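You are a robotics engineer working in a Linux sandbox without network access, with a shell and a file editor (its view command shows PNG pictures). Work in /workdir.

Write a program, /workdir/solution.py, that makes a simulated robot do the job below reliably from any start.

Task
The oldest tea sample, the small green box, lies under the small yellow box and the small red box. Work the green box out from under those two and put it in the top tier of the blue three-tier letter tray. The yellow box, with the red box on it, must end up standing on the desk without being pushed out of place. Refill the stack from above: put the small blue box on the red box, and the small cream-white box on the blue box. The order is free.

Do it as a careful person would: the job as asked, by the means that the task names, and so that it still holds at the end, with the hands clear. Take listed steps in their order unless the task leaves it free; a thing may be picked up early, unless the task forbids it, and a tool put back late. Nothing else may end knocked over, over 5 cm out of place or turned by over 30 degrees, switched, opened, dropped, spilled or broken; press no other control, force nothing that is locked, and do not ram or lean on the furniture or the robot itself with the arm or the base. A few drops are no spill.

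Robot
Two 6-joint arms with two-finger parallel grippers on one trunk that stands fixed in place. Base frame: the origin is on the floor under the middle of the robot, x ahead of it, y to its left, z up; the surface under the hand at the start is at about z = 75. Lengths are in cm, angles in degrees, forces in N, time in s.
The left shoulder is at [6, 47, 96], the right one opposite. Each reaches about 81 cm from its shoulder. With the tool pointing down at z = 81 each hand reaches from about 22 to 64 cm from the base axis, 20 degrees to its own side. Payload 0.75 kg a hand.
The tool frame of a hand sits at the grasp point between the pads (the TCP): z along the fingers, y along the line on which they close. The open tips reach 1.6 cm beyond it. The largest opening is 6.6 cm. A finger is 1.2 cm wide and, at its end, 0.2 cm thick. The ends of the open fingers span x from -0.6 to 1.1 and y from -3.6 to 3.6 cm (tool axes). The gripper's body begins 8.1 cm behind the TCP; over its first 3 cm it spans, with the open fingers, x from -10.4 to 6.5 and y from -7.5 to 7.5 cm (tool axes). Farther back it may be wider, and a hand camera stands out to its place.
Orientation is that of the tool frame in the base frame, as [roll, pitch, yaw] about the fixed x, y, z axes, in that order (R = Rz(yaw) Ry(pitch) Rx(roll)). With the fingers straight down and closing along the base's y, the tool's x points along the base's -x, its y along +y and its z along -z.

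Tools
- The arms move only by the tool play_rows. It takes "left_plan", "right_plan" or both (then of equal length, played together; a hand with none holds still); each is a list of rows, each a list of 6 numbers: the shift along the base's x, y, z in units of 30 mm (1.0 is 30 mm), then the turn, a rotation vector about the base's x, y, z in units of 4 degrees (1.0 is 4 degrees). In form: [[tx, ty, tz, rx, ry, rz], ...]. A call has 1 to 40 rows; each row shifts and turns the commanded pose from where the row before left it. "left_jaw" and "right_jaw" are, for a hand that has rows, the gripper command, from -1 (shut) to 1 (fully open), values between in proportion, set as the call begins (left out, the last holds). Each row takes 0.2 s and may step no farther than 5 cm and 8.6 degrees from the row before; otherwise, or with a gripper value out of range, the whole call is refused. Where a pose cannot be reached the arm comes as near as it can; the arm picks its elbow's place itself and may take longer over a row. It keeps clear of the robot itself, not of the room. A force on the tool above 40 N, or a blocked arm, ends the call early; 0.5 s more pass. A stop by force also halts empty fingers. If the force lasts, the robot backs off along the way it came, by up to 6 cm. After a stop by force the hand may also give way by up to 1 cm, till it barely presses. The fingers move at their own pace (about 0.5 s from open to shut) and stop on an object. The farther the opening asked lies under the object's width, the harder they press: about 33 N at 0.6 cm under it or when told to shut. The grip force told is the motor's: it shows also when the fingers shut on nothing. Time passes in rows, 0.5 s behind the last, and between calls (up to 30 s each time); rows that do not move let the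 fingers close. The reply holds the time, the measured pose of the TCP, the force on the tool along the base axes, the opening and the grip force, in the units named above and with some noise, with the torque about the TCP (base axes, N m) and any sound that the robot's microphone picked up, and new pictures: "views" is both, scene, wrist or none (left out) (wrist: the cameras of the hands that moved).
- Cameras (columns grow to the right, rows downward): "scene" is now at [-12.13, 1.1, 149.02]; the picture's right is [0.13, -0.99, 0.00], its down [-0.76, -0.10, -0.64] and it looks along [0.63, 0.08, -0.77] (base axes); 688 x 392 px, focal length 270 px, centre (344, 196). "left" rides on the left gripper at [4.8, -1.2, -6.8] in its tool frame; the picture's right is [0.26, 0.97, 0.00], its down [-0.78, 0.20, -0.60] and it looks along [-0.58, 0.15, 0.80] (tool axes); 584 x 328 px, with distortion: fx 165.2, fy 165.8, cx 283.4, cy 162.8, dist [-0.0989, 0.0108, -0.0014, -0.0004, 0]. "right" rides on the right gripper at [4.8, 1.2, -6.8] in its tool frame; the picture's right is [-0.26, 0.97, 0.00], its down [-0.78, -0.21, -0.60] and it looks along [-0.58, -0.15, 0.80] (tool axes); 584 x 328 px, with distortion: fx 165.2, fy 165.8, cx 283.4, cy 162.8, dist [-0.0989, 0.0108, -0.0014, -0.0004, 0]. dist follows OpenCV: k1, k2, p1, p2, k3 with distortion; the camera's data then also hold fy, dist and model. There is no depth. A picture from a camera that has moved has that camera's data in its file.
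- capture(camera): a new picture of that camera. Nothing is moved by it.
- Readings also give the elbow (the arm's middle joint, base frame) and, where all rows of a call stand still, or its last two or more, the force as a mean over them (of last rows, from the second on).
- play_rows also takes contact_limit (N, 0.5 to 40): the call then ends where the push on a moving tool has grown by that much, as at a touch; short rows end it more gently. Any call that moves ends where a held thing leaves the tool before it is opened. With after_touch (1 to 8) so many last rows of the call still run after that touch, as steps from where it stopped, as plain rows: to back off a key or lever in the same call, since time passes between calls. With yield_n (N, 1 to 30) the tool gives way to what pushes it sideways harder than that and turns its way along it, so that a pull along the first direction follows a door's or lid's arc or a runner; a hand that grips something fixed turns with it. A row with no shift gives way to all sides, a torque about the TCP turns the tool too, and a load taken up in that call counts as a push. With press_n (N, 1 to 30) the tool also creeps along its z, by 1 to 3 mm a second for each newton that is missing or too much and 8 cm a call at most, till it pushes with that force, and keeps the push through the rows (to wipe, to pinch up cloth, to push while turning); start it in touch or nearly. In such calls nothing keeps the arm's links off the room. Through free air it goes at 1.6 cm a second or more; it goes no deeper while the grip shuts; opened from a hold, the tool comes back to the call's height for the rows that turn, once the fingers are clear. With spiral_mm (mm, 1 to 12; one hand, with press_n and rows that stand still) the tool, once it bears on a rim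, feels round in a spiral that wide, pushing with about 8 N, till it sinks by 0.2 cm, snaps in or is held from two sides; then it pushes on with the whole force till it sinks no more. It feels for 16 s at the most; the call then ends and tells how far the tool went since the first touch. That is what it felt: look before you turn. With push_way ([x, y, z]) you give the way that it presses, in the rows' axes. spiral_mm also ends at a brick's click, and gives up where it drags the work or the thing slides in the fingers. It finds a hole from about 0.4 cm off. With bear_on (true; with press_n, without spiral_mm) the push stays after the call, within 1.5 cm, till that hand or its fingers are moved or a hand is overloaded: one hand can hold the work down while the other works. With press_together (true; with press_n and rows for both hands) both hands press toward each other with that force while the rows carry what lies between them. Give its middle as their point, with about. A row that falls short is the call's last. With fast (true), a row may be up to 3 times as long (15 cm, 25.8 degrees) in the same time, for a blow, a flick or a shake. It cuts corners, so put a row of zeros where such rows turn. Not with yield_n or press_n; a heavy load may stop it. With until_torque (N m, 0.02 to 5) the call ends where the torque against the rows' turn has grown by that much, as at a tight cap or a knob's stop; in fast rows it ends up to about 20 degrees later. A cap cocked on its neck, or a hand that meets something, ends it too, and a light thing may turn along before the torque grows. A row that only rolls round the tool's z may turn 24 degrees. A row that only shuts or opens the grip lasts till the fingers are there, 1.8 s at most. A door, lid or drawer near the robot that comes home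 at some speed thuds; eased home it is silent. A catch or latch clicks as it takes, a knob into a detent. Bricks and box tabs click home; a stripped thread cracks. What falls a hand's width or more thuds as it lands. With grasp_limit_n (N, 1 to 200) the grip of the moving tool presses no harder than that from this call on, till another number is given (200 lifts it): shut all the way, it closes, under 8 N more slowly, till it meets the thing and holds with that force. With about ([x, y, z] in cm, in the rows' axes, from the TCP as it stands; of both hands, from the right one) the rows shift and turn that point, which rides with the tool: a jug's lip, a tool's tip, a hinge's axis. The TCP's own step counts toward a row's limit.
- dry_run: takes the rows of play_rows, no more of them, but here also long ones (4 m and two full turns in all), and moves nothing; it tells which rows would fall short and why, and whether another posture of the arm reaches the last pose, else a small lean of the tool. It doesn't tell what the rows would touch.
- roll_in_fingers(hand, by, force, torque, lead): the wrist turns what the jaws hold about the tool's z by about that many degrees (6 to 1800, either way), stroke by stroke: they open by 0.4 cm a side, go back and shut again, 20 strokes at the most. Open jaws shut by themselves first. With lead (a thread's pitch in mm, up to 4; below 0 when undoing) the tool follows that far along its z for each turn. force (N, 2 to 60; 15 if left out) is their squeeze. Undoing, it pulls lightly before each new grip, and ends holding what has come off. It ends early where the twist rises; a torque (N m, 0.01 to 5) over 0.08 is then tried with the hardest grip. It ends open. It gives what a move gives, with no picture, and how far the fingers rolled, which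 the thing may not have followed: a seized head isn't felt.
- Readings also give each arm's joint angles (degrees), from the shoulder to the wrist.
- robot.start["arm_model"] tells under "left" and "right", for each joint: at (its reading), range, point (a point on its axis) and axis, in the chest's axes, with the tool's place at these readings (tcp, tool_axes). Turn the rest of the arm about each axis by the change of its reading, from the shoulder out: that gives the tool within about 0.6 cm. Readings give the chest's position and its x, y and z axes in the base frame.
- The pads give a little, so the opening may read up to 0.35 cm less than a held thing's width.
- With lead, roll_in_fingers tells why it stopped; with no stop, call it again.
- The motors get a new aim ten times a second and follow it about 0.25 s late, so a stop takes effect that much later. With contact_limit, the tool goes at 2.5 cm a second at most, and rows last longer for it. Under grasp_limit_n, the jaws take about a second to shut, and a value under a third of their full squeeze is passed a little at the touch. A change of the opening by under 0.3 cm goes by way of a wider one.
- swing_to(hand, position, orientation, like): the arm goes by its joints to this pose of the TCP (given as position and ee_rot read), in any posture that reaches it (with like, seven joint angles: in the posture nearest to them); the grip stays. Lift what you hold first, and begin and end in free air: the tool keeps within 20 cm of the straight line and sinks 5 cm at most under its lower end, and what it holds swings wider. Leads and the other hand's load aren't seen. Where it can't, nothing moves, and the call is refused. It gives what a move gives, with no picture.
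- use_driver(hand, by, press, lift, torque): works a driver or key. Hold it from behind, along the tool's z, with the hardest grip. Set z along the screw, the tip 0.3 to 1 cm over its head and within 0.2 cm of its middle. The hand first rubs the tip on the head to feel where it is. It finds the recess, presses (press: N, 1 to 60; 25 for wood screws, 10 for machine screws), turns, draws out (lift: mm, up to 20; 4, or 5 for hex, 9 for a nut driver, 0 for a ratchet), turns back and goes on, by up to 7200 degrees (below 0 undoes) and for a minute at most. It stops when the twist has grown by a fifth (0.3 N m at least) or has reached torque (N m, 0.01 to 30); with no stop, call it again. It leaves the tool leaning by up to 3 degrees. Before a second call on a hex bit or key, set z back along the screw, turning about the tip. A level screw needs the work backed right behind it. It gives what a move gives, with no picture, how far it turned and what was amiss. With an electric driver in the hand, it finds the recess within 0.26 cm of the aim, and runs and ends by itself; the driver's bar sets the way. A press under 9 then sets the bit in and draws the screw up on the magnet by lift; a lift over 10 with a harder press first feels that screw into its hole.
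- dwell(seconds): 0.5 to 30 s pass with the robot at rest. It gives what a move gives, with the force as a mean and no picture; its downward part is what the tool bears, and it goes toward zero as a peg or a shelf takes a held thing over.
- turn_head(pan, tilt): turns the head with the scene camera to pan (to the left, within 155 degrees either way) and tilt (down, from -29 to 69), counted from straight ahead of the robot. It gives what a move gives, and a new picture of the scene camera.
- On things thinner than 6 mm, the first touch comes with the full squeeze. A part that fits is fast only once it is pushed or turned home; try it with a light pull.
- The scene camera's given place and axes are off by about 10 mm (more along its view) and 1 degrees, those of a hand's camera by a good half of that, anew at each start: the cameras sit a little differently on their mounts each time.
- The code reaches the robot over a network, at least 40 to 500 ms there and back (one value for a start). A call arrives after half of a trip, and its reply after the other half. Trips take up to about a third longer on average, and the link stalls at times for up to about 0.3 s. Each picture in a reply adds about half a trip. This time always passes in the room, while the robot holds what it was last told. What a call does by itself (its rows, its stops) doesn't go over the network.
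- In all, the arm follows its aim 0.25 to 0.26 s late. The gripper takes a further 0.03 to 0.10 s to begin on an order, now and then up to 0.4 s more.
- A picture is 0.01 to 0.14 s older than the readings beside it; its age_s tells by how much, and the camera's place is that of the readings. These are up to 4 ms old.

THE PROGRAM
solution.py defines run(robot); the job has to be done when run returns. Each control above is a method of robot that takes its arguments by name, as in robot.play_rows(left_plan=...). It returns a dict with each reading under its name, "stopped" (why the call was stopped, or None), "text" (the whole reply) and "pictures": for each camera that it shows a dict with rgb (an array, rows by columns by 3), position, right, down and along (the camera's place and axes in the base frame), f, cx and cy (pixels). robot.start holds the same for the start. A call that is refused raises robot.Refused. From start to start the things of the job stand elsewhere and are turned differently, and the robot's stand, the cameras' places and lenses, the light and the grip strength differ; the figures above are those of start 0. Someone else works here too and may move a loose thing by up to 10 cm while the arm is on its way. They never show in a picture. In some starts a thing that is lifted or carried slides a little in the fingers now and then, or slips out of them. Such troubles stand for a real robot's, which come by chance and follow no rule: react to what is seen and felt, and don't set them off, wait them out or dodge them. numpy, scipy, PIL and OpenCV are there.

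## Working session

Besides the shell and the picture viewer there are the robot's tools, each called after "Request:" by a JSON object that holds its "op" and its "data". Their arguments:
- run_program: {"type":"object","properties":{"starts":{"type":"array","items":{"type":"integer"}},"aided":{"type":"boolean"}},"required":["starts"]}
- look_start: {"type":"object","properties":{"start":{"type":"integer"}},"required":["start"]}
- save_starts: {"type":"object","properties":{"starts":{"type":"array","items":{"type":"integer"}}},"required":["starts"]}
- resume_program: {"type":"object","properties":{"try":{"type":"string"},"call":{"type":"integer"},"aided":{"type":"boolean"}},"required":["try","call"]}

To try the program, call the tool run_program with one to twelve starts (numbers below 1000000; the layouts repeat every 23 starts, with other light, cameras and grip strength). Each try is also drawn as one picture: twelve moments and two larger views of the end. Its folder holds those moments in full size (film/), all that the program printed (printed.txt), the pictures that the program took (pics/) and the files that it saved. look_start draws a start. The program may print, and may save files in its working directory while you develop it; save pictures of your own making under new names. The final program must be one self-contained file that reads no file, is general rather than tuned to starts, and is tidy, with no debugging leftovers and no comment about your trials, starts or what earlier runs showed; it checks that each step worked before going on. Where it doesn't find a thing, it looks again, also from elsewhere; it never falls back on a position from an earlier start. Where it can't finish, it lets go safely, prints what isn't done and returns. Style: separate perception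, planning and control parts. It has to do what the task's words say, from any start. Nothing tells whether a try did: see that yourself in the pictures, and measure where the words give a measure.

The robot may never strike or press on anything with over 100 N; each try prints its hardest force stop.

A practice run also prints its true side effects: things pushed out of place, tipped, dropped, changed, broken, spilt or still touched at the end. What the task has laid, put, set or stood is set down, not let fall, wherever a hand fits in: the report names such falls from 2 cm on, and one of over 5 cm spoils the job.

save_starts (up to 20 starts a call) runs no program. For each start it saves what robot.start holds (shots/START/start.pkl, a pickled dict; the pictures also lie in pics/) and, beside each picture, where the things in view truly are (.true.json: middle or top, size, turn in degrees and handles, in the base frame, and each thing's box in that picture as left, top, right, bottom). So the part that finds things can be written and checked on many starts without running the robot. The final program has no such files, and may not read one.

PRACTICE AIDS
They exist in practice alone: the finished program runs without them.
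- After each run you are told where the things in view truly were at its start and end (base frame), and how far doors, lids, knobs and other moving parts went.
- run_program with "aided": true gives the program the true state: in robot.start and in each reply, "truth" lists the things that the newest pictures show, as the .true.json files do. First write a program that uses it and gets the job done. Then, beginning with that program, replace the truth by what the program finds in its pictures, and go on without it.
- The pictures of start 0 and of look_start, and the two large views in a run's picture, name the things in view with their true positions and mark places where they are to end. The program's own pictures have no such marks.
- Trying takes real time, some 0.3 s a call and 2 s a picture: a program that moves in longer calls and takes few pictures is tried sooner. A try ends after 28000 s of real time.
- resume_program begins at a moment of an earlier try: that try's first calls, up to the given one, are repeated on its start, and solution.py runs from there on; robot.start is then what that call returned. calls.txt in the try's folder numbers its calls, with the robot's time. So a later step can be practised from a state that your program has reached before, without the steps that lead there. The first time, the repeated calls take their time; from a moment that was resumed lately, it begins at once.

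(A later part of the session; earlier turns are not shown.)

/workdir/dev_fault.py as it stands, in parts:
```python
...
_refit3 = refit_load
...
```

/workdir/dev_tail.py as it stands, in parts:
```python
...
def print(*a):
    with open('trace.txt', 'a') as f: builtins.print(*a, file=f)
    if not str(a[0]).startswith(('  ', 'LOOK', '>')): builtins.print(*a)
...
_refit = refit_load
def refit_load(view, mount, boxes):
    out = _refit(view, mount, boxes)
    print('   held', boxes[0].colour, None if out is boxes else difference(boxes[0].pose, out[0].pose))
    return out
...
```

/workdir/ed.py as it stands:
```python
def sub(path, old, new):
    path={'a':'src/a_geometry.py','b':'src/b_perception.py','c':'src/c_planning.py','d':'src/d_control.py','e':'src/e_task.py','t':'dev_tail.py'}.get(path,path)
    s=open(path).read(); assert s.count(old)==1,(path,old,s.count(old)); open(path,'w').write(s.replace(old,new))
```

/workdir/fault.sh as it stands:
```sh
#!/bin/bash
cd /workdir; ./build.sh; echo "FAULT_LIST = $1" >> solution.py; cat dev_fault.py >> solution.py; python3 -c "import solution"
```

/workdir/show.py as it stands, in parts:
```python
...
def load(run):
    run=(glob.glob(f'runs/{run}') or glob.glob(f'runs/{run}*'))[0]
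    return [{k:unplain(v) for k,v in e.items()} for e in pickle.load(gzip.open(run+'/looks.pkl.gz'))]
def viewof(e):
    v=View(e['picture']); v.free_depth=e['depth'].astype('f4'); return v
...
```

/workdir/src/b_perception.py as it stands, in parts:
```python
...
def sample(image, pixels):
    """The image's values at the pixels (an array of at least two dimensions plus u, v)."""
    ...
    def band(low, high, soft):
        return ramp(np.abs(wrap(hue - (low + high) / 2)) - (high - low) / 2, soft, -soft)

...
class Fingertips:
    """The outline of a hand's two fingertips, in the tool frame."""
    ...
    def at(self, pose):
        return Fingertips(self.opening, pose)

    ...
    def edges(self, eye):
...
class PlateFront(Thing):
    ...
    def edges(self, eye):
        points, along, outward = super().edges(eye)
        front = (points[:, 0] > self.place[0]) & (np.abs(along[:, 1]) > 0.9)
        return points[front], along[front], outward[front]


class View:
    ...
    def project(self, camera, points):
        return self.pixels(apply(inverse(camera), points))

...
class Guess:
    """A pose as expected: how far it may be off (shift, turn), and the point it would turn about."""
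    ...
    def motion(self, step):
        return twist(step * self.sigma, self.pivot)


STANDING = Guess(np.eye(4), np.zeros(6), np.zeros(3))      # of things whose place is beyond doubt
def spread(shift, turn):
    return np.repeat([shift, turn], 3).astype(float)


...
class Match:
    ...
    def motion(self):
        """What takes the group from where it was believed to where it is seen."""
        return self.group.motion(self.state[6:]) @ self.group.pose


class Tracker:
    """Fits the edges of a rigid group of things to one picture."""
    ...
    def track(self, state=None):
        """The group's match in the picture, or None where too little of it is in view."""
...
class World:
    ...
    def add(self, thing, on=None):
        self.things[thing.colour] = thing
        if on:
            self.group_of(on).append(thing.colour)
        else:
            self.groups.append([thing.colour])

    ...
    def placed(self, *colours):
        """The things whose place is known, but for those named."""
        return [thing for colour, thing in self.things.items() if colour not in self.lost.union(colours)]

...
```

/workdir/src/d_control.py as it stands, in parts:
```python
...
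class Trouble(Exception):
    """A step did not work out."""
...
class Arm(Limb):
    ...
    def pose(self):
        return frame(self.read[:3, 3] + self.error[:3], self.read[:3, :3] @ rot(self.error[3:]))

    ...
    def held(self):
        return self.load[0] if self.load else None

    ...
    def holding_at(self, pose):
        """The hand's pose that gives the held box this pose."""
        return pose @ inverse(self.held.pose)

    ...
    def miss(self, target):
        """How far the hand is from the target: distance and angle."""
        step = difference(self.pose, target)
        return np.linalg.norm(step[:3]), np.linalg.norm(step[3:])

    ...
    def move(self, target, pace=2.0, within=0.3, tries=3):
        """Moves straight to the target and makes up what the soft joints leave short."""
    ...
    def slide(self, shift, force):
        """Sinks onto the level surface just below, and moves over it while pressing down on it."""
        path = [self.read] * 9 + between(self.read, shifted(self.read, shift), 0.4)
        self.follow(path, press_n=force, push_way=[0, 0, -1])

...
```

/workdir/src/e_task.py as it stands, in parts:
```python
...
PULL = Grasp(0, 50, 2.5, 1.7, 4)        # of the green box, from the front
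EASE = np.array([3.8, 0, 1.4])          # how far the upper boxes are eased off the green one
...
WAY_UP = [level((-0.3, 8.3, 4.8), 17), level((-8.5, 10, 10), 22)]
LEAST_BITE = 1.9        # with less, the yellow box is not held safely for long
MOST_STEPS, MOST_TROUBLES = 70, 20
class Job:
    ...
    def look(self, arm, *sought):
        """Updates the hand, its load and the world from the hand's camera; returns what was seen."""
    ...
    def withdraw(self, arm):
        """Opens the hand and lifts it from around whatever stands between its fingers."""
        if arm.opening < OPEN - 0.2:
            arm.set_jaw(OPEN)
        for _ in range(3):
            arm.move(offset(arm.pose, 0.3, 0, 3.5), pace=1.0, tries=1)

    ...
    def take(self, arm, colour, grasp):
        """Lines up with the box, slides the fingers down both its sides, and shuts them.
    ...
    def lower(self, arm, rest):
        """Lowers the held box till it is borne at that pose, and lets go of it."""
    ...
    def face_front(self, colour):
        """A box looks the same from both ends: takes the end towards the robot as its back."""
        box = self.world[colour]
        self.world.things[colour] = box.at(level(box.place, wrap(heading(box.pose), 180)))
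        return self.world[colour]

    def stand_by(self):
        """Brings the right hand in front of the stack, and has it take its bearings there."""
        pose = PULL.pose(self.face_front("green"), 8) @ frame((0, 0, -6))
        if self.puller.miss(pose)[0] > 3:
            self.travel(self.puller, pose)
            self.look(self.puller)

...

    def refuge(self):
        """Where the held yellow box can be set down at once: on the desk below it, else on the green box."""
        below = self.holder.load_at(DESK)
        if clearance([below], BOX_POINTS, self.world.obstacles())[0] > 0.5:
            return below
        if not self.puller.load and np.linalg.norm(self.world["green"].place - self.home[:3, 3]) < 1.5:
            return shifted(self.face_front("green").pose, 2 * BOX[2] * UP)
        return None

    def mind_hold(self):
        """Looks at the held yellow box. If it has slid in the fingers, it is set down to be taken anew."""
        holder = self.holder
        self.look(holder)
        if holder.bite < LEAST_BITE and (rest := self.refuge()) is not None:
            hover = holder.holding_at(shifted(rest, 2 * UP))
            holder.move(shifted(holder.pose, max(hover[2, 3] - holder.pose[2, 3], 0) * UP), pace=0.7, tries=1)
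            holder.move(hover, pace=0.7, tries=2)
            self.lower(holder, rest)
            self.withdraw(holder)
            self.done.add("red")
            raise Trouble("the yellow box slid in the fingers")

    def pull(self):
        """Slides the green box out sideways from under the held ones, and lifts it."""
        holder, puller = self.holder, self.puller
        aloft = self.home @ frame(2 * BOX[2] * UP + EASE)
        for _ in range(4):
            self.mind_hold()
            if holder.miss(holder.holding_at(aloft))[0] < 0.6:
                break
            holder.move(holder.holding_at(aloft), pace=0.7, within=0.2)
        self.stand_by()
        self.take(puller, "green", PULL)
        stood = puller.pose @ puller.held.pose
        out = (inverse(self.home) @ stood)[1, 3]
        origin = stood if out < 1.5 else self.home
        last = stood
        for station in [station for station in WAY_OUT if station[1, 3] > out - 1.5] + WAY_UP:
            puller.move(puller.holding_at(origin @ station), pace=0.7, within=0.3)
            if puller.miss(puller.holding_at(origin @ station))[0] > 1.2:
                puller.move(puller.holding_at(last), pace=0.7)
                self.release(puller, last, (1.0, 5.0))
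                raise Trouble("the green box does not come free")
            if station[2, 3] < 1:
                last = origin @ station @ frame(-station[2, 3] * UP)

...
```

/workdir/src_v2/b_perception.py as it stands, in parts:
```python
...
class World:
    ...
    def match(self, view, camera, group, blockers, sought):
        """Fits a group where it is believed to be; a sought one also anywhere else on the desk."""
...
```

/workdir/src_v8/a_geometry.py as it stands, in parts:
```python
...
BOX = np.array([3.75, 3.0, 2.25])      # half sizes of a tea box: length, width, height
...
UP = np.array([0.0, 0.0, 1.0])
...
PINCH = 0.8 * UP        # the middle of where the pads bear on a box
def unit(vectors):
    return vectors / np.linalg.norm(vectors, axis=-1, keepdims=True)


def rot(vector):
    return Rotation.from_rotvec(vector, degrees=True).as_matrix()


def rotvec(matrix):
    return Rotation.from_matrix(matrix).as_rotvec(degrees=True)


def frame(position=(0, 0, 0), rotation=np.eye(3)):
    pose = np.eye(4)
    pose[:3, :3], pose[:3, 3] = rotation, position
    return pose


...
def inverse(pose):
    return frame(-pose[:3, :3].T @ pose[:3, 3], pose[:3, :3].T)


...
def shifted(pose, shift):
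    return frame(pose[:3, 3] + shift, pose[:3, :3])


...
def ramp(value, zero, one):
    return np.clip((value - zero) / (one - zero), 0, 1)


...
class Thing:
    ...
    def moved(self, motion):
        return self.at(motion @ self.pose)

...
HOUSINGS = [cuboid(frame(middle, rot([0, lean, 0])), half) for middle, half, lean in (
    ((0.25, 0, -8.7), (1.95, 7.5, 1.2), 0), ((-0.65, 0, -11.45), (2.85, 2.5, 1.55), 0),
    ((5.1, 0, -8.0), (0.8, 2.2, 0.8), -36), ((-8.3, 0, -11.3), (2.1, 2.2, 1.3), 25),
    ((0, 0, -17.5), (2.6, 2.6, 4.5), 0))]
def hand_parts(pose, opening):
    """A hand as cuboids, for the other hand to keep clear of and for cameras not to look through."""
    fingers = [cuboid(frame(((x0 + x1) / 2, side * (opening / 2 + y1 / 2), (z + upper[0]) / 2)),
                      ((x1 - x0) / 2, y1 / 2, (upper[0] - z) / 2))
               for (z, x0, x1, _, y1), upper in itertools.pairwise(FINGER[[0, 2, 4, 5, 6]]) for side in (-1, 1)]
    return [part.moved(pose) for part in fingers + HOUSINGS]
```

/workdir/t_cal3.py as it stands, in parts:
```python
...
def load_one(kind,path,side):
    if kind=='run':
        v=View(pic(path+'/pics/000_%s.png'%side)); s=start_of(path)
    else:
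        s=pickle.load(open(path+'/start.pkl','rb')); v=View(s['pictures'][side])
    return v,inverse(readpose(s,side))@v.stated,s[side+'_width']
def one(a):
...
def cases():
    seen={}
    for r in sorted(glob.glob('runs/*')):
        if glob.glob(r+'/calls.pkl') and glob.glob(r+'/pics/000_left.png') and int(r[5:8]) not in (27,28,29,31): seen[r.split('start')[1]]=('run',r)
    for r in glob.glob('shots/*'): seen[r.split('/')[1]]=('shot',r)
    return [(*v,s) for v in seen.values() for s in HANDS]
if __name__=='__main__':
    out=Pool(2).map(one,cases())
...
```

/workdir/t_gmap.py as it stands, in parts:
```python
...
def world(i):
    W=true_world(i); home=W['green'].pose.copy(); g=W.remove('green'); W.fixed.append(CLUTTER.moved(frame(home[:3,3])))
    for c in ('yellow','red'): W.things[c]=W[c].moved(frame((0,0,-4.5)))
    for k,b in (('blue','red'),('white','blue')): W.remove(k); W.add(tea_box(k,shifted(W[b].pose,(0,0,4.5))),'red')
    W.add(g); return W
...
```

View /workdir/view/s.png

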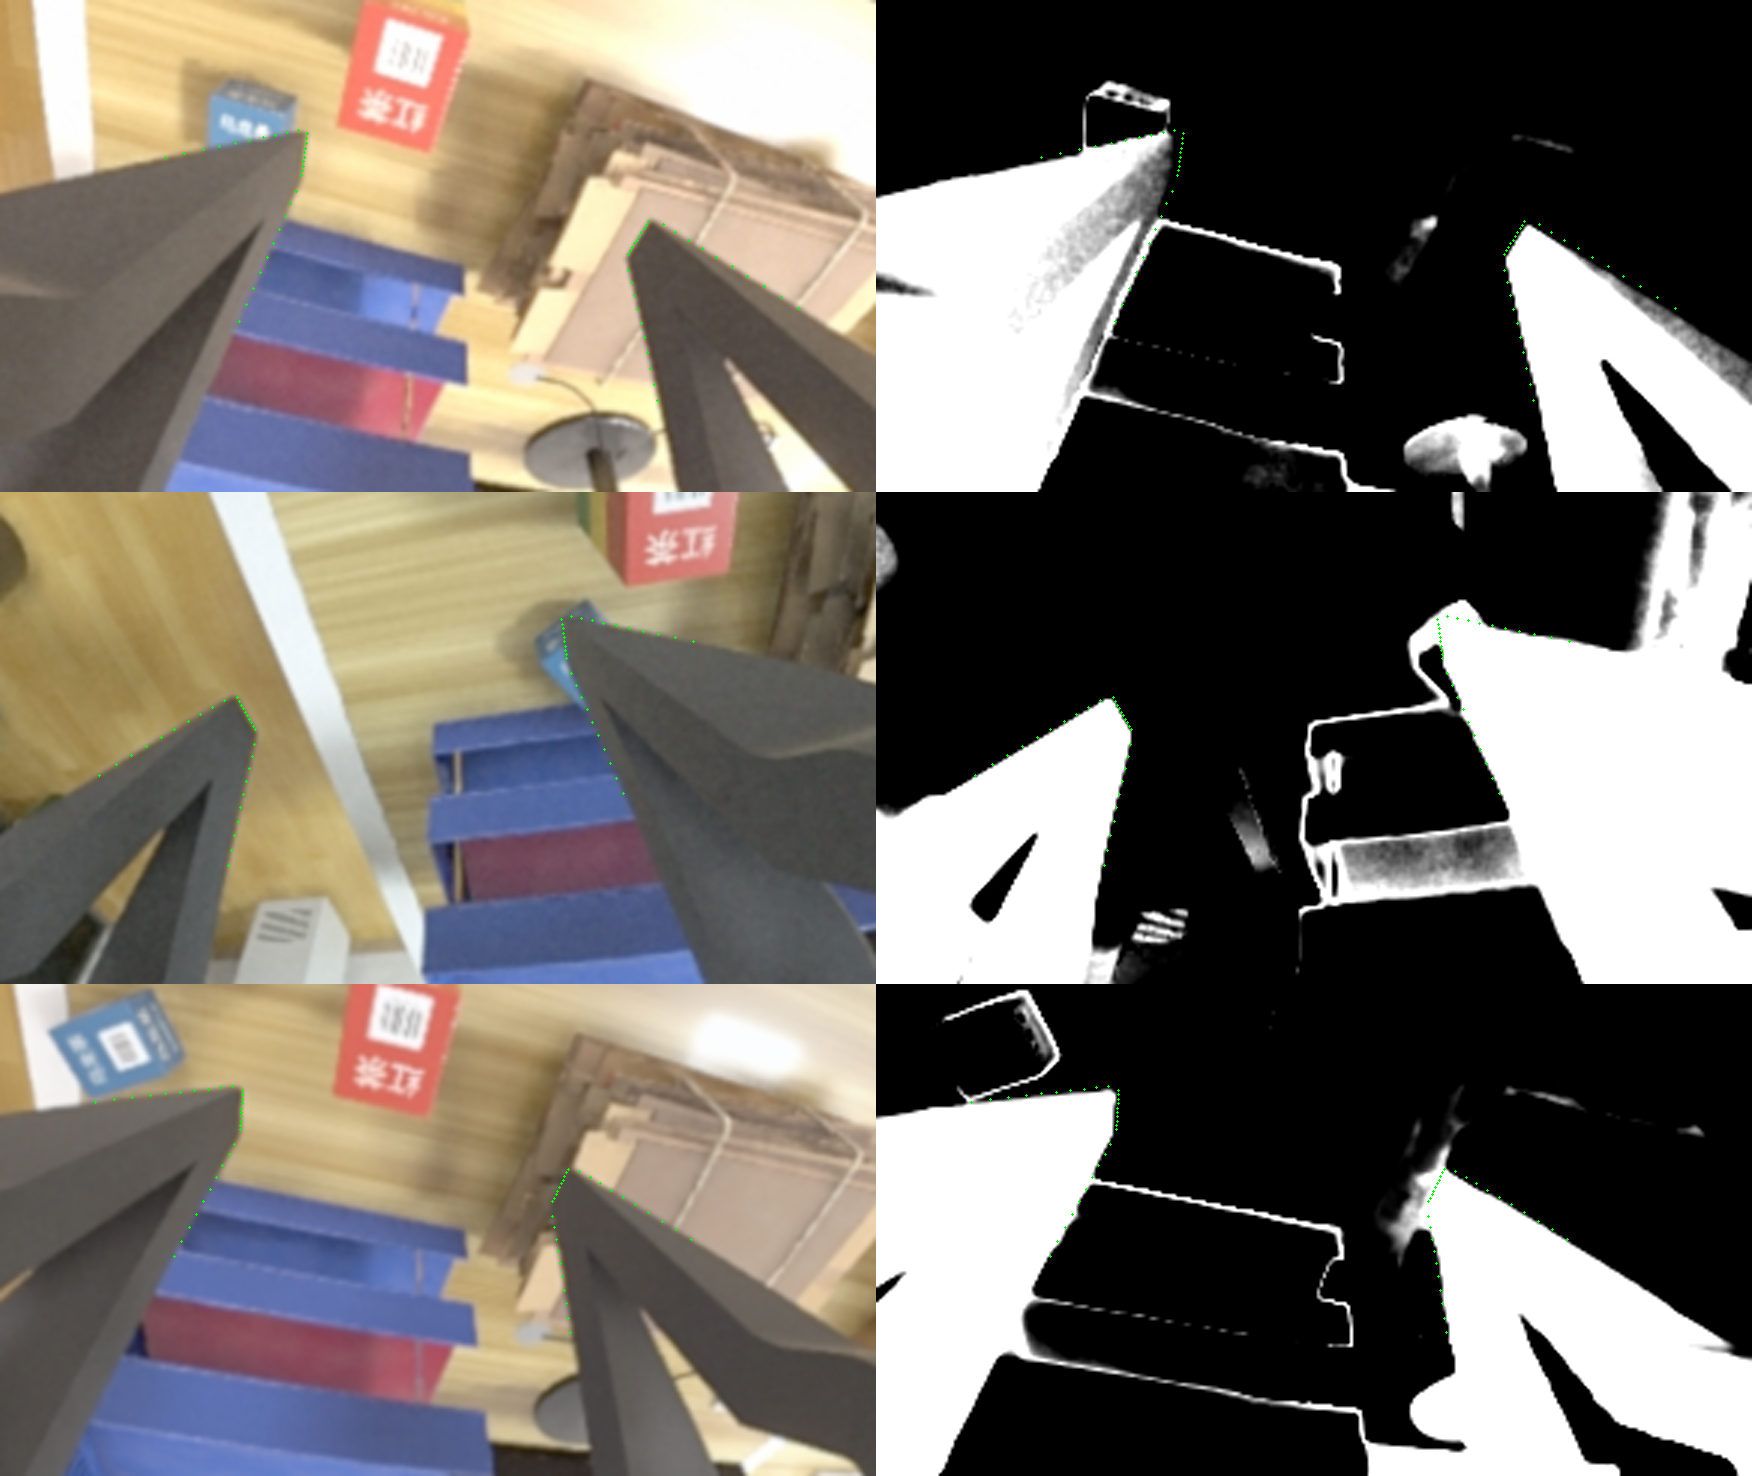

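```bash
cd /workdir && cat > t_cal4.py <<'E'
from t_cal3 import *
def truth(a):
    _,ms,b,off=one(a); v,mount,w=load_one(*a)
    M=mount@frame(off[:3],rot(off[3:]))
    p,al,out=Fingertips(w).edges(M[:3,3]); px=v.project(M,p); n=unit(v.project(M,p+0.02*out)-px)
    hsv=cv2.cvtColor(v.image/255,cv2.COLOR_RGB2HSV)
    return a,M,[sample(hsv,(px+s*n)[:,None])[:,0] for s in (-2.5,2.5)],np.median(hsv[...,2][(hsv[...,0]>30)&(hsv[...,0]<50)&(hsv[...,1]>0.35)])
if __name__=='__main__':
    out=Pool(2).map(truth,cases()); pickle.dump(out,open('cal_truth.pkl','wb'))
    I=np.array([o[2][0] for o in out]); O=np.array([o[2][1] for o in out]); W=np.array([o[3] for o in out])
    q=[0.1,1,5,50,95,99,99.9]
    for nm,X in (('in',I),('out',O)):
        print(nm,'val',np.percentile(X[...,2],q),'sat',np.percentile(X[...,1],q),'chroma',np.percentile(X[...,1]*X[...,2],q),'rel',np.percentile(X[...,2]/W[:,None],q))
    print('wood',np.percentile(W,q))
E
time python3 t_cal4.py
```

```text
in val [0.08 0.09 0.11 0.2  0.29 0.35 0.43] sat [0.02 0.05 0.08 0.25 0.42 0.5  0.57] chroma [0.   0.01 0.01 0.05 0.1  0.14 0.21] rel [0.16 0.19 0.21 0.35 0.47 0.54 0.7 ]
out val [0.16 0.25 0.34 0.58 0.84 0.95 1.  ] sat [0.   0.05 0.23 0.48 0.69 0.72 0.76] chroma [0.   0.03 0.11 0.29 0.42 0.5  0.64] rel [0.3  0.44 0.6  1.   1.41 1.58 1.74]
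wood [0.43 0.45 0.47 0.57 0.7  0.8  0.83]
real	1m10.978s
user	2m11.994s
sys	0m7.372s
```

```bash
cd /workdir && cat > _e.py <<'E'
from ed import sub
sub('b','''    wood = np.median(sat[wooden]) if wooden.any() else 0.55
''','''    wood, wood_value = (np.median(channel[wooden]) if wooden.any() else 0.55 for channel in (sat, value))
''')
sub('b','''            "dark": ramp(value * (1 + 2 * sat * band(15, 65, 5)), 0.6, 0.42)
            * ramp(value * sat, 0.16, 0.1)}''','''            "dark": ramp(value * (1 + 2 * sat * band(15, 65, 5)), 0.6, 0.42) * ramp(value * sat, 0.16, 0.1),
            "finger": ramp(value / wood_value, 0.75, 0.5) * ramp(value * sat / wood_value, 0.38, 0.22)}''')
sub('b','''    colour = "dark"

    def __init__(self, opening''','''    colour = "finger"

    def __init__(self, opening''')
sub('b','''fit if name in ("white", "dark") else np.maximum(fit, self.pure["grey"] / 2)
''','''fit if name in ("white", "dark", "finger") else np.maximum(fit, self.pure["grey"] / 2)
''')
sub('b','spread(0.45, 0.55)','spread(0.6, 0.55)')
E
python3 _e.py && cat > t_cal5.py <<'E'
from t_cal3 import *
def test(o):
    a,T=o[:2]; v,mount,w=load_one(*a)
    camera=Guess(mount,spread(0.6,0.55),mount[:3,3]); tr=Tracker(v,camera,[Fingertips(w)],STANDING)
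    P=Fingertips(w).edges(mount[:3,3])[0]
    return [(m.support,m.traced,np.abs(v.project(camera.motion(m.state[:6])@mount,P)-v.project(T,P)).max()) for m in (tr.track() for _ in range(2))]
if __name__=='__main__':
    O=pickle.load(open('cal_truth.pkl','rb')); R=np.array(Pool(2).map(test,O))
    print(np.percentile(R.reshape(-1,3),[0,1,5,50,99,100],axis=0))
    for o,r in zip(O,R):
        if r[:,2].max()>1 or r[:,:2].min()<0.92: print(o[0][1:],r.ravel())
E
time python3 t_cal5.py
```

```text
[[0.8  0.8  0.01]
 [0.89 0.89 0.02]
 [0.93 0.93 0.02]
 [0.98 0.98 0.07]
 [1.   1.   0.39]
 [1.   1.   2.05]]
('shots/20', 'right') [0.9  0.9  0.06 0.9  0.9  0.08]
('runs/013_start28', 'left') [0.88 0.88 0.08 0.9  0.9  0.2 ]
('runs/013_start30', 'left') [0.92 0.92 0.04 0.92 0.92 0.09]
('runs/024_start43', 'left') [0.9  0.9  0.05 0.9  0.9  0.09]
('runs/018_start51', 'left') [0.92 0.92 0.05 0.92 0.92 0.07]
('runs/023_start74', 'left') [0.92 0.92 0.11 0.92 0.92 0.09]
('runs/025_start108', 'left') [0.88 0.88 0.04 0.88 0.88 0.05]
('runs/025_start109', 'right') [0.92 0.92 0.1  0.92 0.92 0.11]
('runs/030_start125', 'right') [0.92 0.92 0.05 0.92 0.92 0.13]
('shots/21', 'right') [0.92 0.92 0.09 0.92 0.92 0.08]
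('shots/19', 'right') [1.   1.   2.05 1.   1.   1.97]
('shots/22', 'left') [0.8  0.8  0.07 0.8  0.8  0.08]
real	0m28.631s
user	0m47.614s
sys	0m8.628s
```

```bash
cd /workdir && cat > _e.py <<'E'
from ed import sub
sub('b','''(tracker.track() for _ in range(3))), key=lambda match: match.traced, default=None)
    return camera.motion(best.state[:6]) @ mount if best and best.traced > 0.8 else None''','''(tracker.track() for _ in range(3))), key=lambda match: match.seen, default=None)
    return camera.motion(best.state[:6]) @ mount if best and best.support > 0.87 else None''')
sub('b','''def refit_load(view, mount, boxes):
    """The boxes in a hand, given in the tool frame, as the picture shows them: they may have slid
    down between the pads, or swung about them."""
    camera = Guess(mount, spread(0.03, 0.15), mount[:3, 3])
''','''def refit_load(view, camera, boxes, blockers=()):
    """The boxes in a hand as the picture shows them: they may have slid down between the pads, or
    swung about them. All poses are in that hand's tool frame."""
''')
sub('b','''        match = Tracker(view, camera, [box.moved(slide.pose) for box in boxes], slide).track(state)''',
'''        match = Tracker(view, camera, [box.moved(slide.pose) for box in boxes], slide, blockers).track(state)''')
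sub('e','''            arm.load = refit_load(arm.view, arm.mount, arm.load)''','''            arm.load = refit_load(arm.view, Guess(arm.mount, spread(0.03, 0.15), arm.mount[:3, 3]), arm.load)''')
E
python3 _e.py && cat > t_watch.py <<'E'
from show import *
from multiprocessing import Pool
def cases(run):
    out=[]
    for k,e in enumerate(load(run)):
        boxes=[b for b in e['blockers'] if b.colour in ('yellow','red')]
        if len(boxes)==2 and e['hand'] and 'green' in e['seen']: out.append((run,k))
    return out[:1]
def one(a):
    run,k=a; e=load(run)[k]; v=viewof(e)
    parts=[b for b in e['blockers'] if b.colour=='dark']; H=parts[-5].pose@inverse(HOUSINGS[0].pose)
    back=inverse(H); boxes=[b.moved(back) for b in e['blockers'] if b.colour in ('yellow','red')]
    eye=back@e['motion']@e['camera'].pose
    blockers=[b.moved(back) for b in parts+e['after'].placed()]
    res=[]
    for s in (0,0.8,1.5):
        bel=[b.at(shifted(b.pose,s*boxes[0].pose[:3,2])) for b in boxes]
        got=refit_load(v,Guess(eye,spread(0.15,0.4),np.zeros(3)),bel,blockers)
        d=inverse(boxes[0].pose)@got[0].pose
        res.append([np.nan]*3 if got is bel else [d[0,3],d[2,3],rotvec(d[:3,:3])[1]])
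    return run,k,np.array(res)
if __name__=='__main__':
    runs=[r[5:] for p in sys.argv[1:] for r in sorted(glob.glob('runs/'+p))]
    P=Pool(2); C=[c for cs in P.map(cases,runs) for c in cs]
    for run,k,r in P.map(one,C): print(run,k,*r)
E
time python3 t_watch.py '03[02]*' '026*'
```

```text
030_start122 8 [-0.02  0.06 -1.13] [-0.02  0.09 -1.17] [-0.02  0.1  -1.14]
030_start123 9 [-0.17 -0.07 -1.64] [-0.17 -0.03 -1.83] [-0.17 -0.07 -1.64]
030_start124 10 [ 0.03  0.01 -0.1 ] [ 0.03  0.04 -0.14] [ 0.03  0.06 -0.15]
030_start125 8 [-0.07  0.12 -1.74] [-0.08  0.14 -1.69] [-0.07  0.16 -1.74]
032_start126 8 [-0.17  0.1  -1.27] [-0.17  0.12 -1.23] [-0.16  0.14 -1.35]
032_start127 8 [-0.1   0.03 -1.46] [-0.1   0.06 -1.61] [-0.1   0.08 -1.57]
032_start128 9 [-0.09 -0.01 -1.69] [-0.1   0.02 -1.68] [-0.09 -0.01 -1.69]
032_start129 8 [-0.19  0.03 -1.  ] [-0.18  0.05 -1.04] [-0.19  0.08 -1.13]
032_start130 13 [-0.4   0.14 -0.63] [-0.4   0.16 -0.64] [-0.41  0.17 -0.57]
032_start131 8 [-0.12  0.02 -0.66] [-0.13  0.05 -0.69] [-0.12  0.02 -0.66]
032_start132 8 [ 0.1   0.03 -1.24] [ 0.1   0.06 -1.32] [ 0.09  0.07 -1.32]
032_start133 11 [-0.08  0.07 -0.4 ] [-0.07  0.14 -0.55] [-0.07  0.16 -0.56]
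026_start111 8 [-0.09  0.11 -1.04] [-0.09  0.14 -1.11] [-0.09  0.16 -1.12]
026_start112 12 [ 0.17 -0.03 -1.8 ] [ 0.17 -0.   -1.86] [ 0.17  0.01 -1.87]
026_start113 8 [ 0.02 -0.09 -0.64] [ 0.01 -0.05 -0.89] [ 0.01 -0.04 -0.85]
026_start114 8 [-0.06  0.14 -2.36] [-0.07  0.17 -2.29] [-0.07  0.19 -2.38]
026_start115 8 [-0.12 -0.12 -1.24] [-0.12 -0.1  -1.33] [-0.12 -0.12 -1.24]
026_start116 8 [-0.24  0.08 -1.2 ] [-0.24  0.1  -1.24] [-0.24  0.12 -1.3 ]
026_start117 9 [nan nan nan] [-0.46  0.33 -2.7 ] [nan nan nan]
026_start118 8 [-0.13  0.19 -1.08] [-0.15  0.22 -1.02] [-0.14  0.23 -1.04]
026_start119 9 [-0.02  0.02 -1.95] [-0.02  0.05 -1.97] [-0.02  0.07 -1.99]
026_start120 8 [-0.18  0.13 -1.73] [-0.18  0.15 -1.76] [-0.18  0.18 -1.91]
026_start121 8 [-0.17  0.03 -1.41] [-0.17  0.06 -1.42] [-0.18  0.08 -1.44]
real	0m10.712s
user	0m17.704s
sys	0m0.385s
```

```bash
cd /workdir && cat > _e.py <<'E'
from ed import sub
s=open('src/e_task.py').read()
old=s[s.index('    def refuge(self):'):s.index('        self.take(puller, "green", PULL)')]
sub('e',old,'''    def mind_hold(self):
        """Has the right hand look at the held yellow box. If that has slid far in the fingers, it is
        set back on the green box, to be taken anew."""
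        holder, puller = self.holder, self.puller
        self.look(puller)
        back, green = inverse(holder.pose), self.face_front("green")
        camera = Guess(back @ puller.pose @ puller.mount, spread(0.15, 0.4), PINCH)
        blockers = [thing.moved(back) for thing in self.world.placed()] + hand_parts(np.eye(4), holder.opening)
        load = refit_load(puller.view, camera, holder.load, blockers)
        if np.linalg.norm(load[0].place - holder.held.place) > 0.5:
            holder.load = load
        if holder.bite < LEAST_BITE and np.linalg.norm(green.place - self.home[:3, 3]) < 1.5:
            rest = shifted(green.pose, 2 * BOX[2] * UP)
            hover = holder.holding_at(shifted(rest, 1.5 * UP))
            holder.move(shifted(holder.pose, max(hover[2, 3] - holder.pose[2, 3], 0) * UP), pace=0.7, tries=1)
            holder.move(hover, pace=0.7, tries=2)
            self.lower(holder, rest)
            self.withdraw(holder)
            self.done.add("red")
            raise Trouble("the yellow box slid in the fingers")

    def pull(self):
        """Slides the green box out sideways from under the held ones, and lifts it."""
        holder, puller = self.holder, self.puller
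        aloft = self.home @ frame(2 * BOX[2] * UP + EASE)
        self.stand_by()
        for _ in range(4):
            self.mind_hold()
            if holder.miss(holder.holding_at(aloft))[0] < 0.5:
                break
            holder.move(holder.holding_at(aloft), pace=0.7, within=0.2)
''')
sub('e','''        holder = self.holder
        self.mind_hold()
        holder.error''','''        holder = self.holder
        holder.error''')
sub('e','LEAST_BITE = 1.9 ','LEAST_BITE = 1.8 ')
sub('t','''def refit_load(view, mount, boxes):
    out = _refit(view, mount, boxes)''','''def refit_load(view, mount, boxes, *a):
    out = _refit(view, mount, boxes, *a)''')
sub('dev_fault.py','''def refit_load(view, mount, boxes):
    import inspect as _i
    out = _refit3(view, mount, boxes)''','''def refit_load(view, mount, boxes, *a):
    import inspect as _i
    out = _refit3(view, mount, boxes, *a)''')
E
python3 _e.py && ./build.sh && grep -n "refit_load" *.py | grep -v "^solution\|^dev_\|^_e"; sed -n '/> put right/,/> transfer/p' runs/026_start113/trace.txt | cut -c1-190 | head -40
```

```text
t_cap.py:1:# capture rate of refit_load under perturbed beliefs
t_cap.py:16:        t=time.process_time(); o=refit_load(v,mount,[b.moved(M) for b in boxes]); t=time.process_time()-t
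t_cap.py:26:        e,v,mount,boxes=setup(run,k); o=refit_load(v,mount,[tea_box(c,g.grip())]); print(run,k,difference(g.grip(),o[0].pose))
t_load2.py:11:        o=refit_load(v,mount,boxes)
t_watch.py:18:        got=refit_load(v,Guess(eye,spread(0.15,0.4),np.zeros(3)),bel,blockers)
> put right 
  #61 t129 l n10 to (32.00 31.00 107.00 az-0.0 t0.0) miss [ 0.35 -0.53  0.36] [-0.9 -0.4 -0.2] F[12. -9.  4.] w6.59  
  #62 t135 r n15 to (46.32 -6.88 110.49 az20.4 t50.1) miss [-0.08  0.34  0.11] [0.2 0.8 0.1] F[12. 16.  5.] w5.82  
   held green [ 2.55 -0.04  0.79  0.19 47.95  0.08]
LOOK 13 #63 [-0.14  0.19 -0.46  0.19  1.81  1.28] tray[s0.97 n71 65.0 -2.3 0] cpu 0.2
> TROUBLE put the right hand can't set the green box down there
the right hand can't set the green box down there
> deliver right
> put right 
> TROUBLE put the right hand can't set the green box down there
the right hand can't set the green box down there
> deliver right
> put right 
  #64 t152 r n12 to (44.78 -8.73 86.24 az-9.8 t62.1) miss [ 0.09 -0.5   0.18] [-0.6 -0.6  0.1] F[ -5. -12.   4.] w5.82  
  #65 t153 r n1 to (44.78 -8.73 86.24 az-9.8 t62.1) miss [-0.05  0.05 -0.16] [-0.1 -0.4 -0.1] F[ -5. -14.   4.] w5.82  
   held green [ 0.01  0.01 -0.04 -0.44  0.12  0.12]
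LOOK 14 #66 [ 0.22 -0.28  0.41 -1.21 -1.63 -2.24] tray[s1.00 n59 64.8 -2.0 0] cpu 0.5
> lower right 
  #67 t157 r n3 to (44.89 -8.83 85.11 az-11.1 t63.3) miss [-0.25 -0.21 -0.12] [-0.6  0.3 -0.2] F[0. 3. 4.] w5.82  
  #68 t158 r n3 to (44.82 -8.71 83.73 az-10.2 t62.2) miss [-0.02  0.06  0.08] [0.2 0.1 0.3] F[-0.  3.  4.] w5.82  
  #69 t160 r n4 to (44.82 -8.71 82.33 az-10.2 t62.2) miss [0.06 0.11 0.27] [-0.2 -0.2  0.3] F[ -6. -12.   8.] w5.82  
  #71 jaw r 6.6 -> w6.59 moved [-0.01 -0.01 -0.03  0.29  0.17 -0.37] F[ -5. -12.   5.] 0.0
  #72 t166 r n4 to (44.82 -8.71 86.23 az-10.2 t62.2) miss [ 0.02  0.08 -0.16] [ 0.3 -0.2  0.1] F[ 7. 13. -8.] w6.59  
> transfer blue 
> put right 
  #88 t206 r n23 to (26.29 -5.30 93.43 az1.4 t29.8) miss [ 0.18 -0.15 -0.32] [-2.   0.5 -0. ] F[ -3. -14.  -2.] w5.82  
   held blue [-0.04 -0.04  0.01 -0.28 -0.36 -0.18]
LOOK 18 #89 [ 0.06 -0.64 -0.5  -2.04  4.08 -0.91] tray[s0.98 n51 65.9 -2.1 2] white[s0.96 n20 29.1 -10.4 6] yellow[s0.94 n35 32.5 1.0 0] cpu 0.5
  #90 t210 r n5 to (32.10 0.97 90.42 az1.1 t29.4) miss [-0.24 -0.07 -0.49] [-0.5  0.3 -0.2] F[ -5. -16.   0.] w5.82  
  #91 t211 r n1 to (32.10 0.97 90.42 az1.1 t29.4) miss [0.09 0.24 0.06] [ 0.2 -0.  -0.1] F[-0. -1. -9.] w5.82  
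   held blue [-0.01 -0.    0.01  0.22  0.06 -0.19]
LOOK 19 #92 [ 0.01  0.1  -0.11  0.    0.12  0.51] tray[s1.00 n27 66.0 -2.1 1] white[s1.00 n36 29.1 -10.4 6] yellow[s1.00 n19 32.4 1.0 -1] cpu 0.5
> lower right 
  #93 t214 r n3 to (32.12 1.13 89.18 az0.7 t29.4) miss [ 0.11 -0.37 -0.2 ] [-0.4 -0.1 -0.2] F[1. 3. 5.] w5.82  
  #94 t216 r n2 to (32.01 0.94 87.92 az-0.1 t29.5) miss [ 0.06 -0.05  0.04] [-0.2  0.2  0.5] F[1. 4. 5.] w5.82  
  #95 t218 r n4 to (32.01 0.94 86.52 az-0.1 t29.5) miss [0.03 0.18 0.28] [ 0.4 -0.5  0.1] F[1. 5. 9.] w5.82  
  #97 jaw r 6.6 -> w6.59 moved [-0.07 -0.01 -0.13 -0.09  0.3  -0.15] F[-1. -6.  3.] 0.1
  #98 t223 r n4 to (32.01 0.94 90.42 az-0.1 t29.5) miss [-0.16  0.11 -0.1 ] [ 0.3 -0.2 -0.2] F[ 0. -1. -8.] w6.59  
> inspect right blue
  #99 t226 r n5 to (28.84 1.07 93.33 az-0.3 t29.7) miss [ 0.19 -0.35 -0.14] [-0.9  0.4  0. ] F[1. 3. 5.] w6.59  
```

Request:
{"op": "run_program", "data": {"starts": [133,134,135,136,137,138]}}

```text
start 133: the program ran to its end; ended at 328 s after 143 calls; force stops 0; side effects: none; picture: runs/033_start133/film.png
truly, at the start (base frame, cm): tea sample box middle [32.0, 5.8, 77.2], turned -90.0 degrees; out-tray stack upper tier top [65.0, 2.5, 97.0], turned -90.0 degrees; tea sample box middle [43.9, -5.2, 77.2], turned 90.0 degrees; tea sample box middle [32.0, 5.8, 86.2], turned -90.0 degrees; tea sample box middle [23.9, -13.6, 77.2], turned -21.0 degrees; tea sample box middle [32.0, 5.8, 81.7], turned -90.0 degrees; tied bundle of flat boxes middle [42.5, 36.0, 82.5], turned -86.0 degrees; red ledger middle [65.0, 3.0, 87.4], turned -90.0 degrees; out-tray stack middle [65.0, 2.5, 88.3], turned -90.0 degrees; flat gift box middle [43.4, 34.5, 77.8], turned -94.0 degrees
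truly, at the end (base frame, cm): tea sample box middle [61.6, -3.5, 99.2], turned -60.0 degrees; out-tray stack upper tier top [65.0, 2.5, 97.0], turned -90.0 degrees; tea sample box middle [31.9, 5.9, 86.2], turned 89.0 degrees; tea sample box middle [32.1, 5.7, 81.7], turned -90.0 degrees; tea sample box middle [31.8, 5.9, 90.7], turned 89.0 degrees; tied bundle of flat boxes middle [42.5, 36.0, 82.5], turned -86.0 degrees; flat gift box middle [43.4, 34.5, 77.8], turned -94.0 degrees; flat gift box middle [43.4, 36.1, 77.0], turned -87.0 degrees; flat gift box middle [42.4, 35.3, 76.2], turned -90.0 degrees; flat gift box middle [42.5, 35.6, 75.4], turned -90.0 degrees; tea sample box middle [32.0, 5.7, 77.2], turned -90.0 degrees
pair [ 0.01 -0.14] [ 0.01 -0.14]

start 134: the program ran to its end; ended at 431 s after 201 calls; force stops 0; side effects: none; picture: runs/033_start134/film.png
truly, at the start (base frame, cm): tea sample box middle [32.0, 5.8, 77.2], turned -90.0 degrees; out-tray stack upper tier top [65.0, 2.5, 97.0], turned -90.0 degrees; tea sample box middle [43.4, -4.1, 77.2], turned 35.0 degrees; tea sample box middle [32.0, 5.8, 86.2], turned -90.0 degrees; tea sample box middle [22.0, -18.4, 77.3], turned -77.0 degrees; tea sample box middle [32.0, 5.8, 81.7], turned -90.0 degrees; tied bundle of flat boxes middle [42.5, 36.0, 82.5], turned -86.0 degrees; flat gift box middle [43.4, 34.6, 77.8], turned -94.0 degrees; red ledger middle [65.0, 3.0, 87.4], turned -90.0 degrees; out-tray stack middle [65.0, 2.5, 88.3], turned -90.0 degrees; flat gift box middle [42.4, 35.3, 76.2], turned -90.0 degrees; flat gift box middle [43.4, 36.1, 77.0], turned -87.0 degrees
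truly, at the end (base frame, cm): tea sample box middle [61.8, -4.7, 99.2], turned -80.0 degrees; out-tray stack upper tier top [65.0, 2.5, 97.0], turned -90.0 degrees; tea sample box middle [32.0, 5.8, 86.2], turned 90.0 degrees; tea sample box middle [32.0, 5.7, 81.7], turned -90.0 degrees; tea sample box middle [32.0, 5.6, 90.7], turned 89.0 degrees; tied bundle of flat boxes middle [42.5, 36.0, 82.5], turned -86.0 degrees; flat gift box middle [43.4, 34.6, 77.8], turned -94.0 degrees; flat gift box middle [43.4, 36.1, 77.0], turned -87.0 degrees; flat gift box middle [42.4, 35.3, 76.2], turned -90.0 degrees; flat gift box middle [42.5, 35.6, 75.4], turned -90.0 degrees; tea sample box middle [31.9, 5.7, 77.2], turned -90.0 degrees
the yellow box slid in the fingers
the yellow box slid in the fingers
pair [-0.12 -0.02] [-0.02  0.03]

start 135: the program ran to its end; ended at 359 s after 159 calls; force stops 0; side effects: none; picture: runs/033_start135/film.png
truly, at the start (base frame, cm): tea sample box middle [32.0, 5.8, 77.2], turned -90.0 degrees; out-tray stack upper tier top [65.0, 2.5, 97.0], turned -90.0 degrees; tea sample box middle [46.8, 3.0, 77.2], turned 124.0 degrees; tea sample box middle [32.0, 5.8, 86.2], turned -90.0 degrees; tea sample box middle [22.4, -3.1, 77.2], turned 6.0 degrees; tea sample box middle [32.0, 5.8, 81.7], turned -90.0 degrees; tied bundle of flat boxes middle [42.5, 36.0, 82.5], turned -86.0 degrees; flat gift box middle [43.4, 34.5, 77.8], turned -94.0 degrees; flat gift box middle [42.4, 35.3, 76.2], turned -90.0 degrees; flat gift box middle [43.4, 36.1, 77.0], turned -87.0 degrees; flat gift box middle [42.5, 35.6, 75.4], turned -90.0 degrees; red ledger middle [65.0, 3.0, 87.4], turned -90.0 degrees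; out-tray stack middle [65.0, 2.5, 88.3], turned -90.0 degrees
truly, at the end (base frame, cm): tea sample box middle [62.1, -4.2, 99.2], turned -71.0 degrees; out-tray stack upper tier top [65.0, 2.5, 97.0], turned -90.0 degrees; tea sample box middle [31.8, 5.9, 86.2], turned 95.0 degrees; tea sample box middle [32.1, 5.8, 81.7], turned -90.0 degrees; tea sample box middle [31.7, 5.9, 90.7], turned 95.0 degrees; tied bundle of flat boxes middle [42.5, 36.0, 82.5], turned -86.0 degrees; flat gift box middle [43.4, 34.5, 77.8], turned -94.0 degrees; flat gift box middle [43.4, 36.1, 77.0], turned -87.0 degrees; flat gift box middle [42.4, 35.3, 76.2], turned -90.0 degrees; flat gift box middle [42.5, 35.6, 75.4], turned -90.0 degrees; tea sample box middle [32.1, 5.8, 77.2], turned -90.0 degrees
pair [ 0.11 -0.01] [0.1  0.02]

start 136: the program ran to its end; ended at 389 s after 161 calls; force stops 0; side effects: none; picture: runs/033_start136/film.png
truly, at the start (base frame, cm): tea sample box middle [32.0, 0.8, 77.2], turned -90.0 degrees; out-tray stack upper tier top [65.0, -2.5, 97.0], turned -90.0 degrees; tea sample box middle [38.6, -18.5, 77.2], turned 29.0 degrees; tea sample box middle [32.0, 0.8, 86.2], turned -90.0 degrees; tea sample box middle [28.6, -10.5, 77.2], turned -85.0 degrees; tea sample box middle [32.0, 0.8, 81.7], turned -90.0 degrees; tied bundle of flat boxes middle [42.5, 31.0, 82.5], turned -86.0 degrees; flat gift box middle [43.4, 29.5, 77.8], turned -94.0 degrees; red ledger middle [65.0, -2.0, 87.4], turned -90.0 degrees; out-tray stack middle [65.0, -2.5, 88.3], turned -90.0 degrees; flat gift box middle [42.4, 30.3, 76.2], turned -90.0 degrees; flat gift box middle [43.4, 31.1, 77.0], turned -87.0 degrees
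truly, at the end (base frame, cm): tea sample box middle [63.3, -7.2, 99.2], turned -60.0 degrees; out-tray stack upper tier top [65.0, -2.5, 97.0], turned -90.0 degrees; tea sample box middle [32.3, 0.8, 86.2], turned 89.0 degrees; tea sample box middle [32.2, 0.9, 81.7], turned -90.0 degrees; tea sample box middle [32.4, 0.9, 90.7], turned -91.0 degrees; tied bundle of flat boxes middle [42.5, 31.0, 82.5], turned -86.0 degrees; flat gift box middle [43.4, 29.5, 77.8], turned -94.0 degrees; flat gift box middle [43.4, 31.1, 77.0], turned -87.0 degrees; flat gift box middle [42.4, 30.3, 76.2], turned -90.0 degrees; flat gift box middle [42.5, 30.6, 75.4], turned -90.0 degrees; tea sample box middle [32.1, 0.8, 77.2], turned -90.0 degrees
pair [ 0.34 -0.04] [ 0.23 -0.09]
the blue box is not seen where it was

start 137: the program ran to its end; ended at 349 s after 150 calls; force stops 0; side effects: none; picture: runs/033_start137/film.png
truly, at the start (base frame, cm): tea sample box middle [32.0, 5.8, 77.2], turned -90.0 degrees; out-tray stack upper tier top [65.0, 2.5, 97.0], turned -90.0 degrees; tea sample box middle [40.2, -15.7, 77.2], turned -152.0 degrees; tea sample box middle [32.0, 5.8, 86.2], turned -90.0 degrees; tea sample box middle [28.6, -11.1, 77.2], turned -51.0 degrees; tea sample box middle [32.0, 5.8, 81.7], turned -90.0 degrees; tied bundle of flat boxes middle [42.5, 36.0, 82.5], turned -86.0 degrees; red ledger middle [65.0, 3.0, 87.4], turned -90.0 degrees; flat gift box middle [43.4, 34.6, 77.8], turned -94.0 degrees; out-tray stack middle [65.0, 2.5, 88.3], turned -90.0 degrees
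truly, at the end (base frame, cm): tea sample box middle [61.4, -4.5, 99.2], turned -61.0 degrees; out-tray stack upper tier top [65.0, 2.5, 97.0], turned -90.0 degrees; tea sample box middle [32.0, 5.9, 86.2], turned -89.0 degrees; tea sample box middle [32.0, 5.9, 81.7], turned -89.0 degrees; tea sample box middle [32.0, 5.8, 90.7], turned 91.0 degrees; tied bundle of flat boxes middle [42.5, 36.0, 82.5], turned -86.0 degrees; flat gift box middle [43.4, 34.6, 77.8], turned -94.0 degrees; flat gift box middle [43.4, 36.1, 77.0], turned -87.0 degrees; flat gift box middle [42.4, 35.3, 76.2], turned -90.0 degrees; flat gift box middle [42.5, 35.6, 75.4], turned -90.0 degrees; tea sample box middle [32.0, 5.9, 77.2], turned -89.0 degrees
pair [-0.03  0.04] [-0.02  0.04]
the blue box is not seen where it was

start 138: the program ran to its end; ended at 361 s after 159 calls; force stops 0; side effects: none; picture: runs/033_start138/film.png
truly, at the start (base frame, cm): tea sample box middle [32.0, 5.8, 77.2], turned -90.0 degrees; out-tray stack upper tier top [65.0, 2.5, 97.0], turned -90.0 degrees; tea sample box middle [37.3, -4.8, 77.2], turned 126.0 degrees; tea sample box middle [32.0, 5.8, 86.2], turned -90.0 degrees; tea sample box middle [38.6, -14.8, 77.2], turned 103.0 degrees; tea sample box middle [32.0, 5.8, 81.7], turned -90.0 degrees; tied bundle of flat boxes middle [42.5, 36.0, 82.5], turned -86.0 degrees; flat gift box middle [43.4, 34.5, 77.8], turned -94.0 degrees; flat gift box middle [42.4, 35.3, 76.2], turned -90.0 degrees; flat gift box middle [43.4, 36.1, 77.0], turned -87.0 degrees
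truly, at the end (base frame, cm): tea sample box middle [63.5, -2.7, 99.2], turned -61.0 degrees; out-tray stack upper tier top [65.0, 2.5, 97.0], turned -90.0 degrees; tea sample box middle [31.9, 6.2, 86.2], turned 89.0 degrees; tea sample box middle [31.8, 6.2, 81.7], turned -91.0 degrees; tea sample box middle [31.9, 6.3, 90.7], turned 88.0 degrees; tied bundle of flat boxes middle [42.5, 36.0, 82.5], turned -86.0 degrees; flat gift box middle [43.4, 34.5, 77.8], turned -94.0 degrees; flat gift box middle [43.4, 36.1, 77.0], turned -87.0 degrees; flat gift box middle [42.4, 35.3, 76.2], turned -90.0 degrees; flat gift box middle [42.5, 35.6, 75.4], turned -90.0 degrees; tea sample box middle [31.9, 6.1, 77.2], turned -91.0 degrees
the yellow box slid in the fingers
pair [-0.08  0.19] [-0.06  0.25]
```

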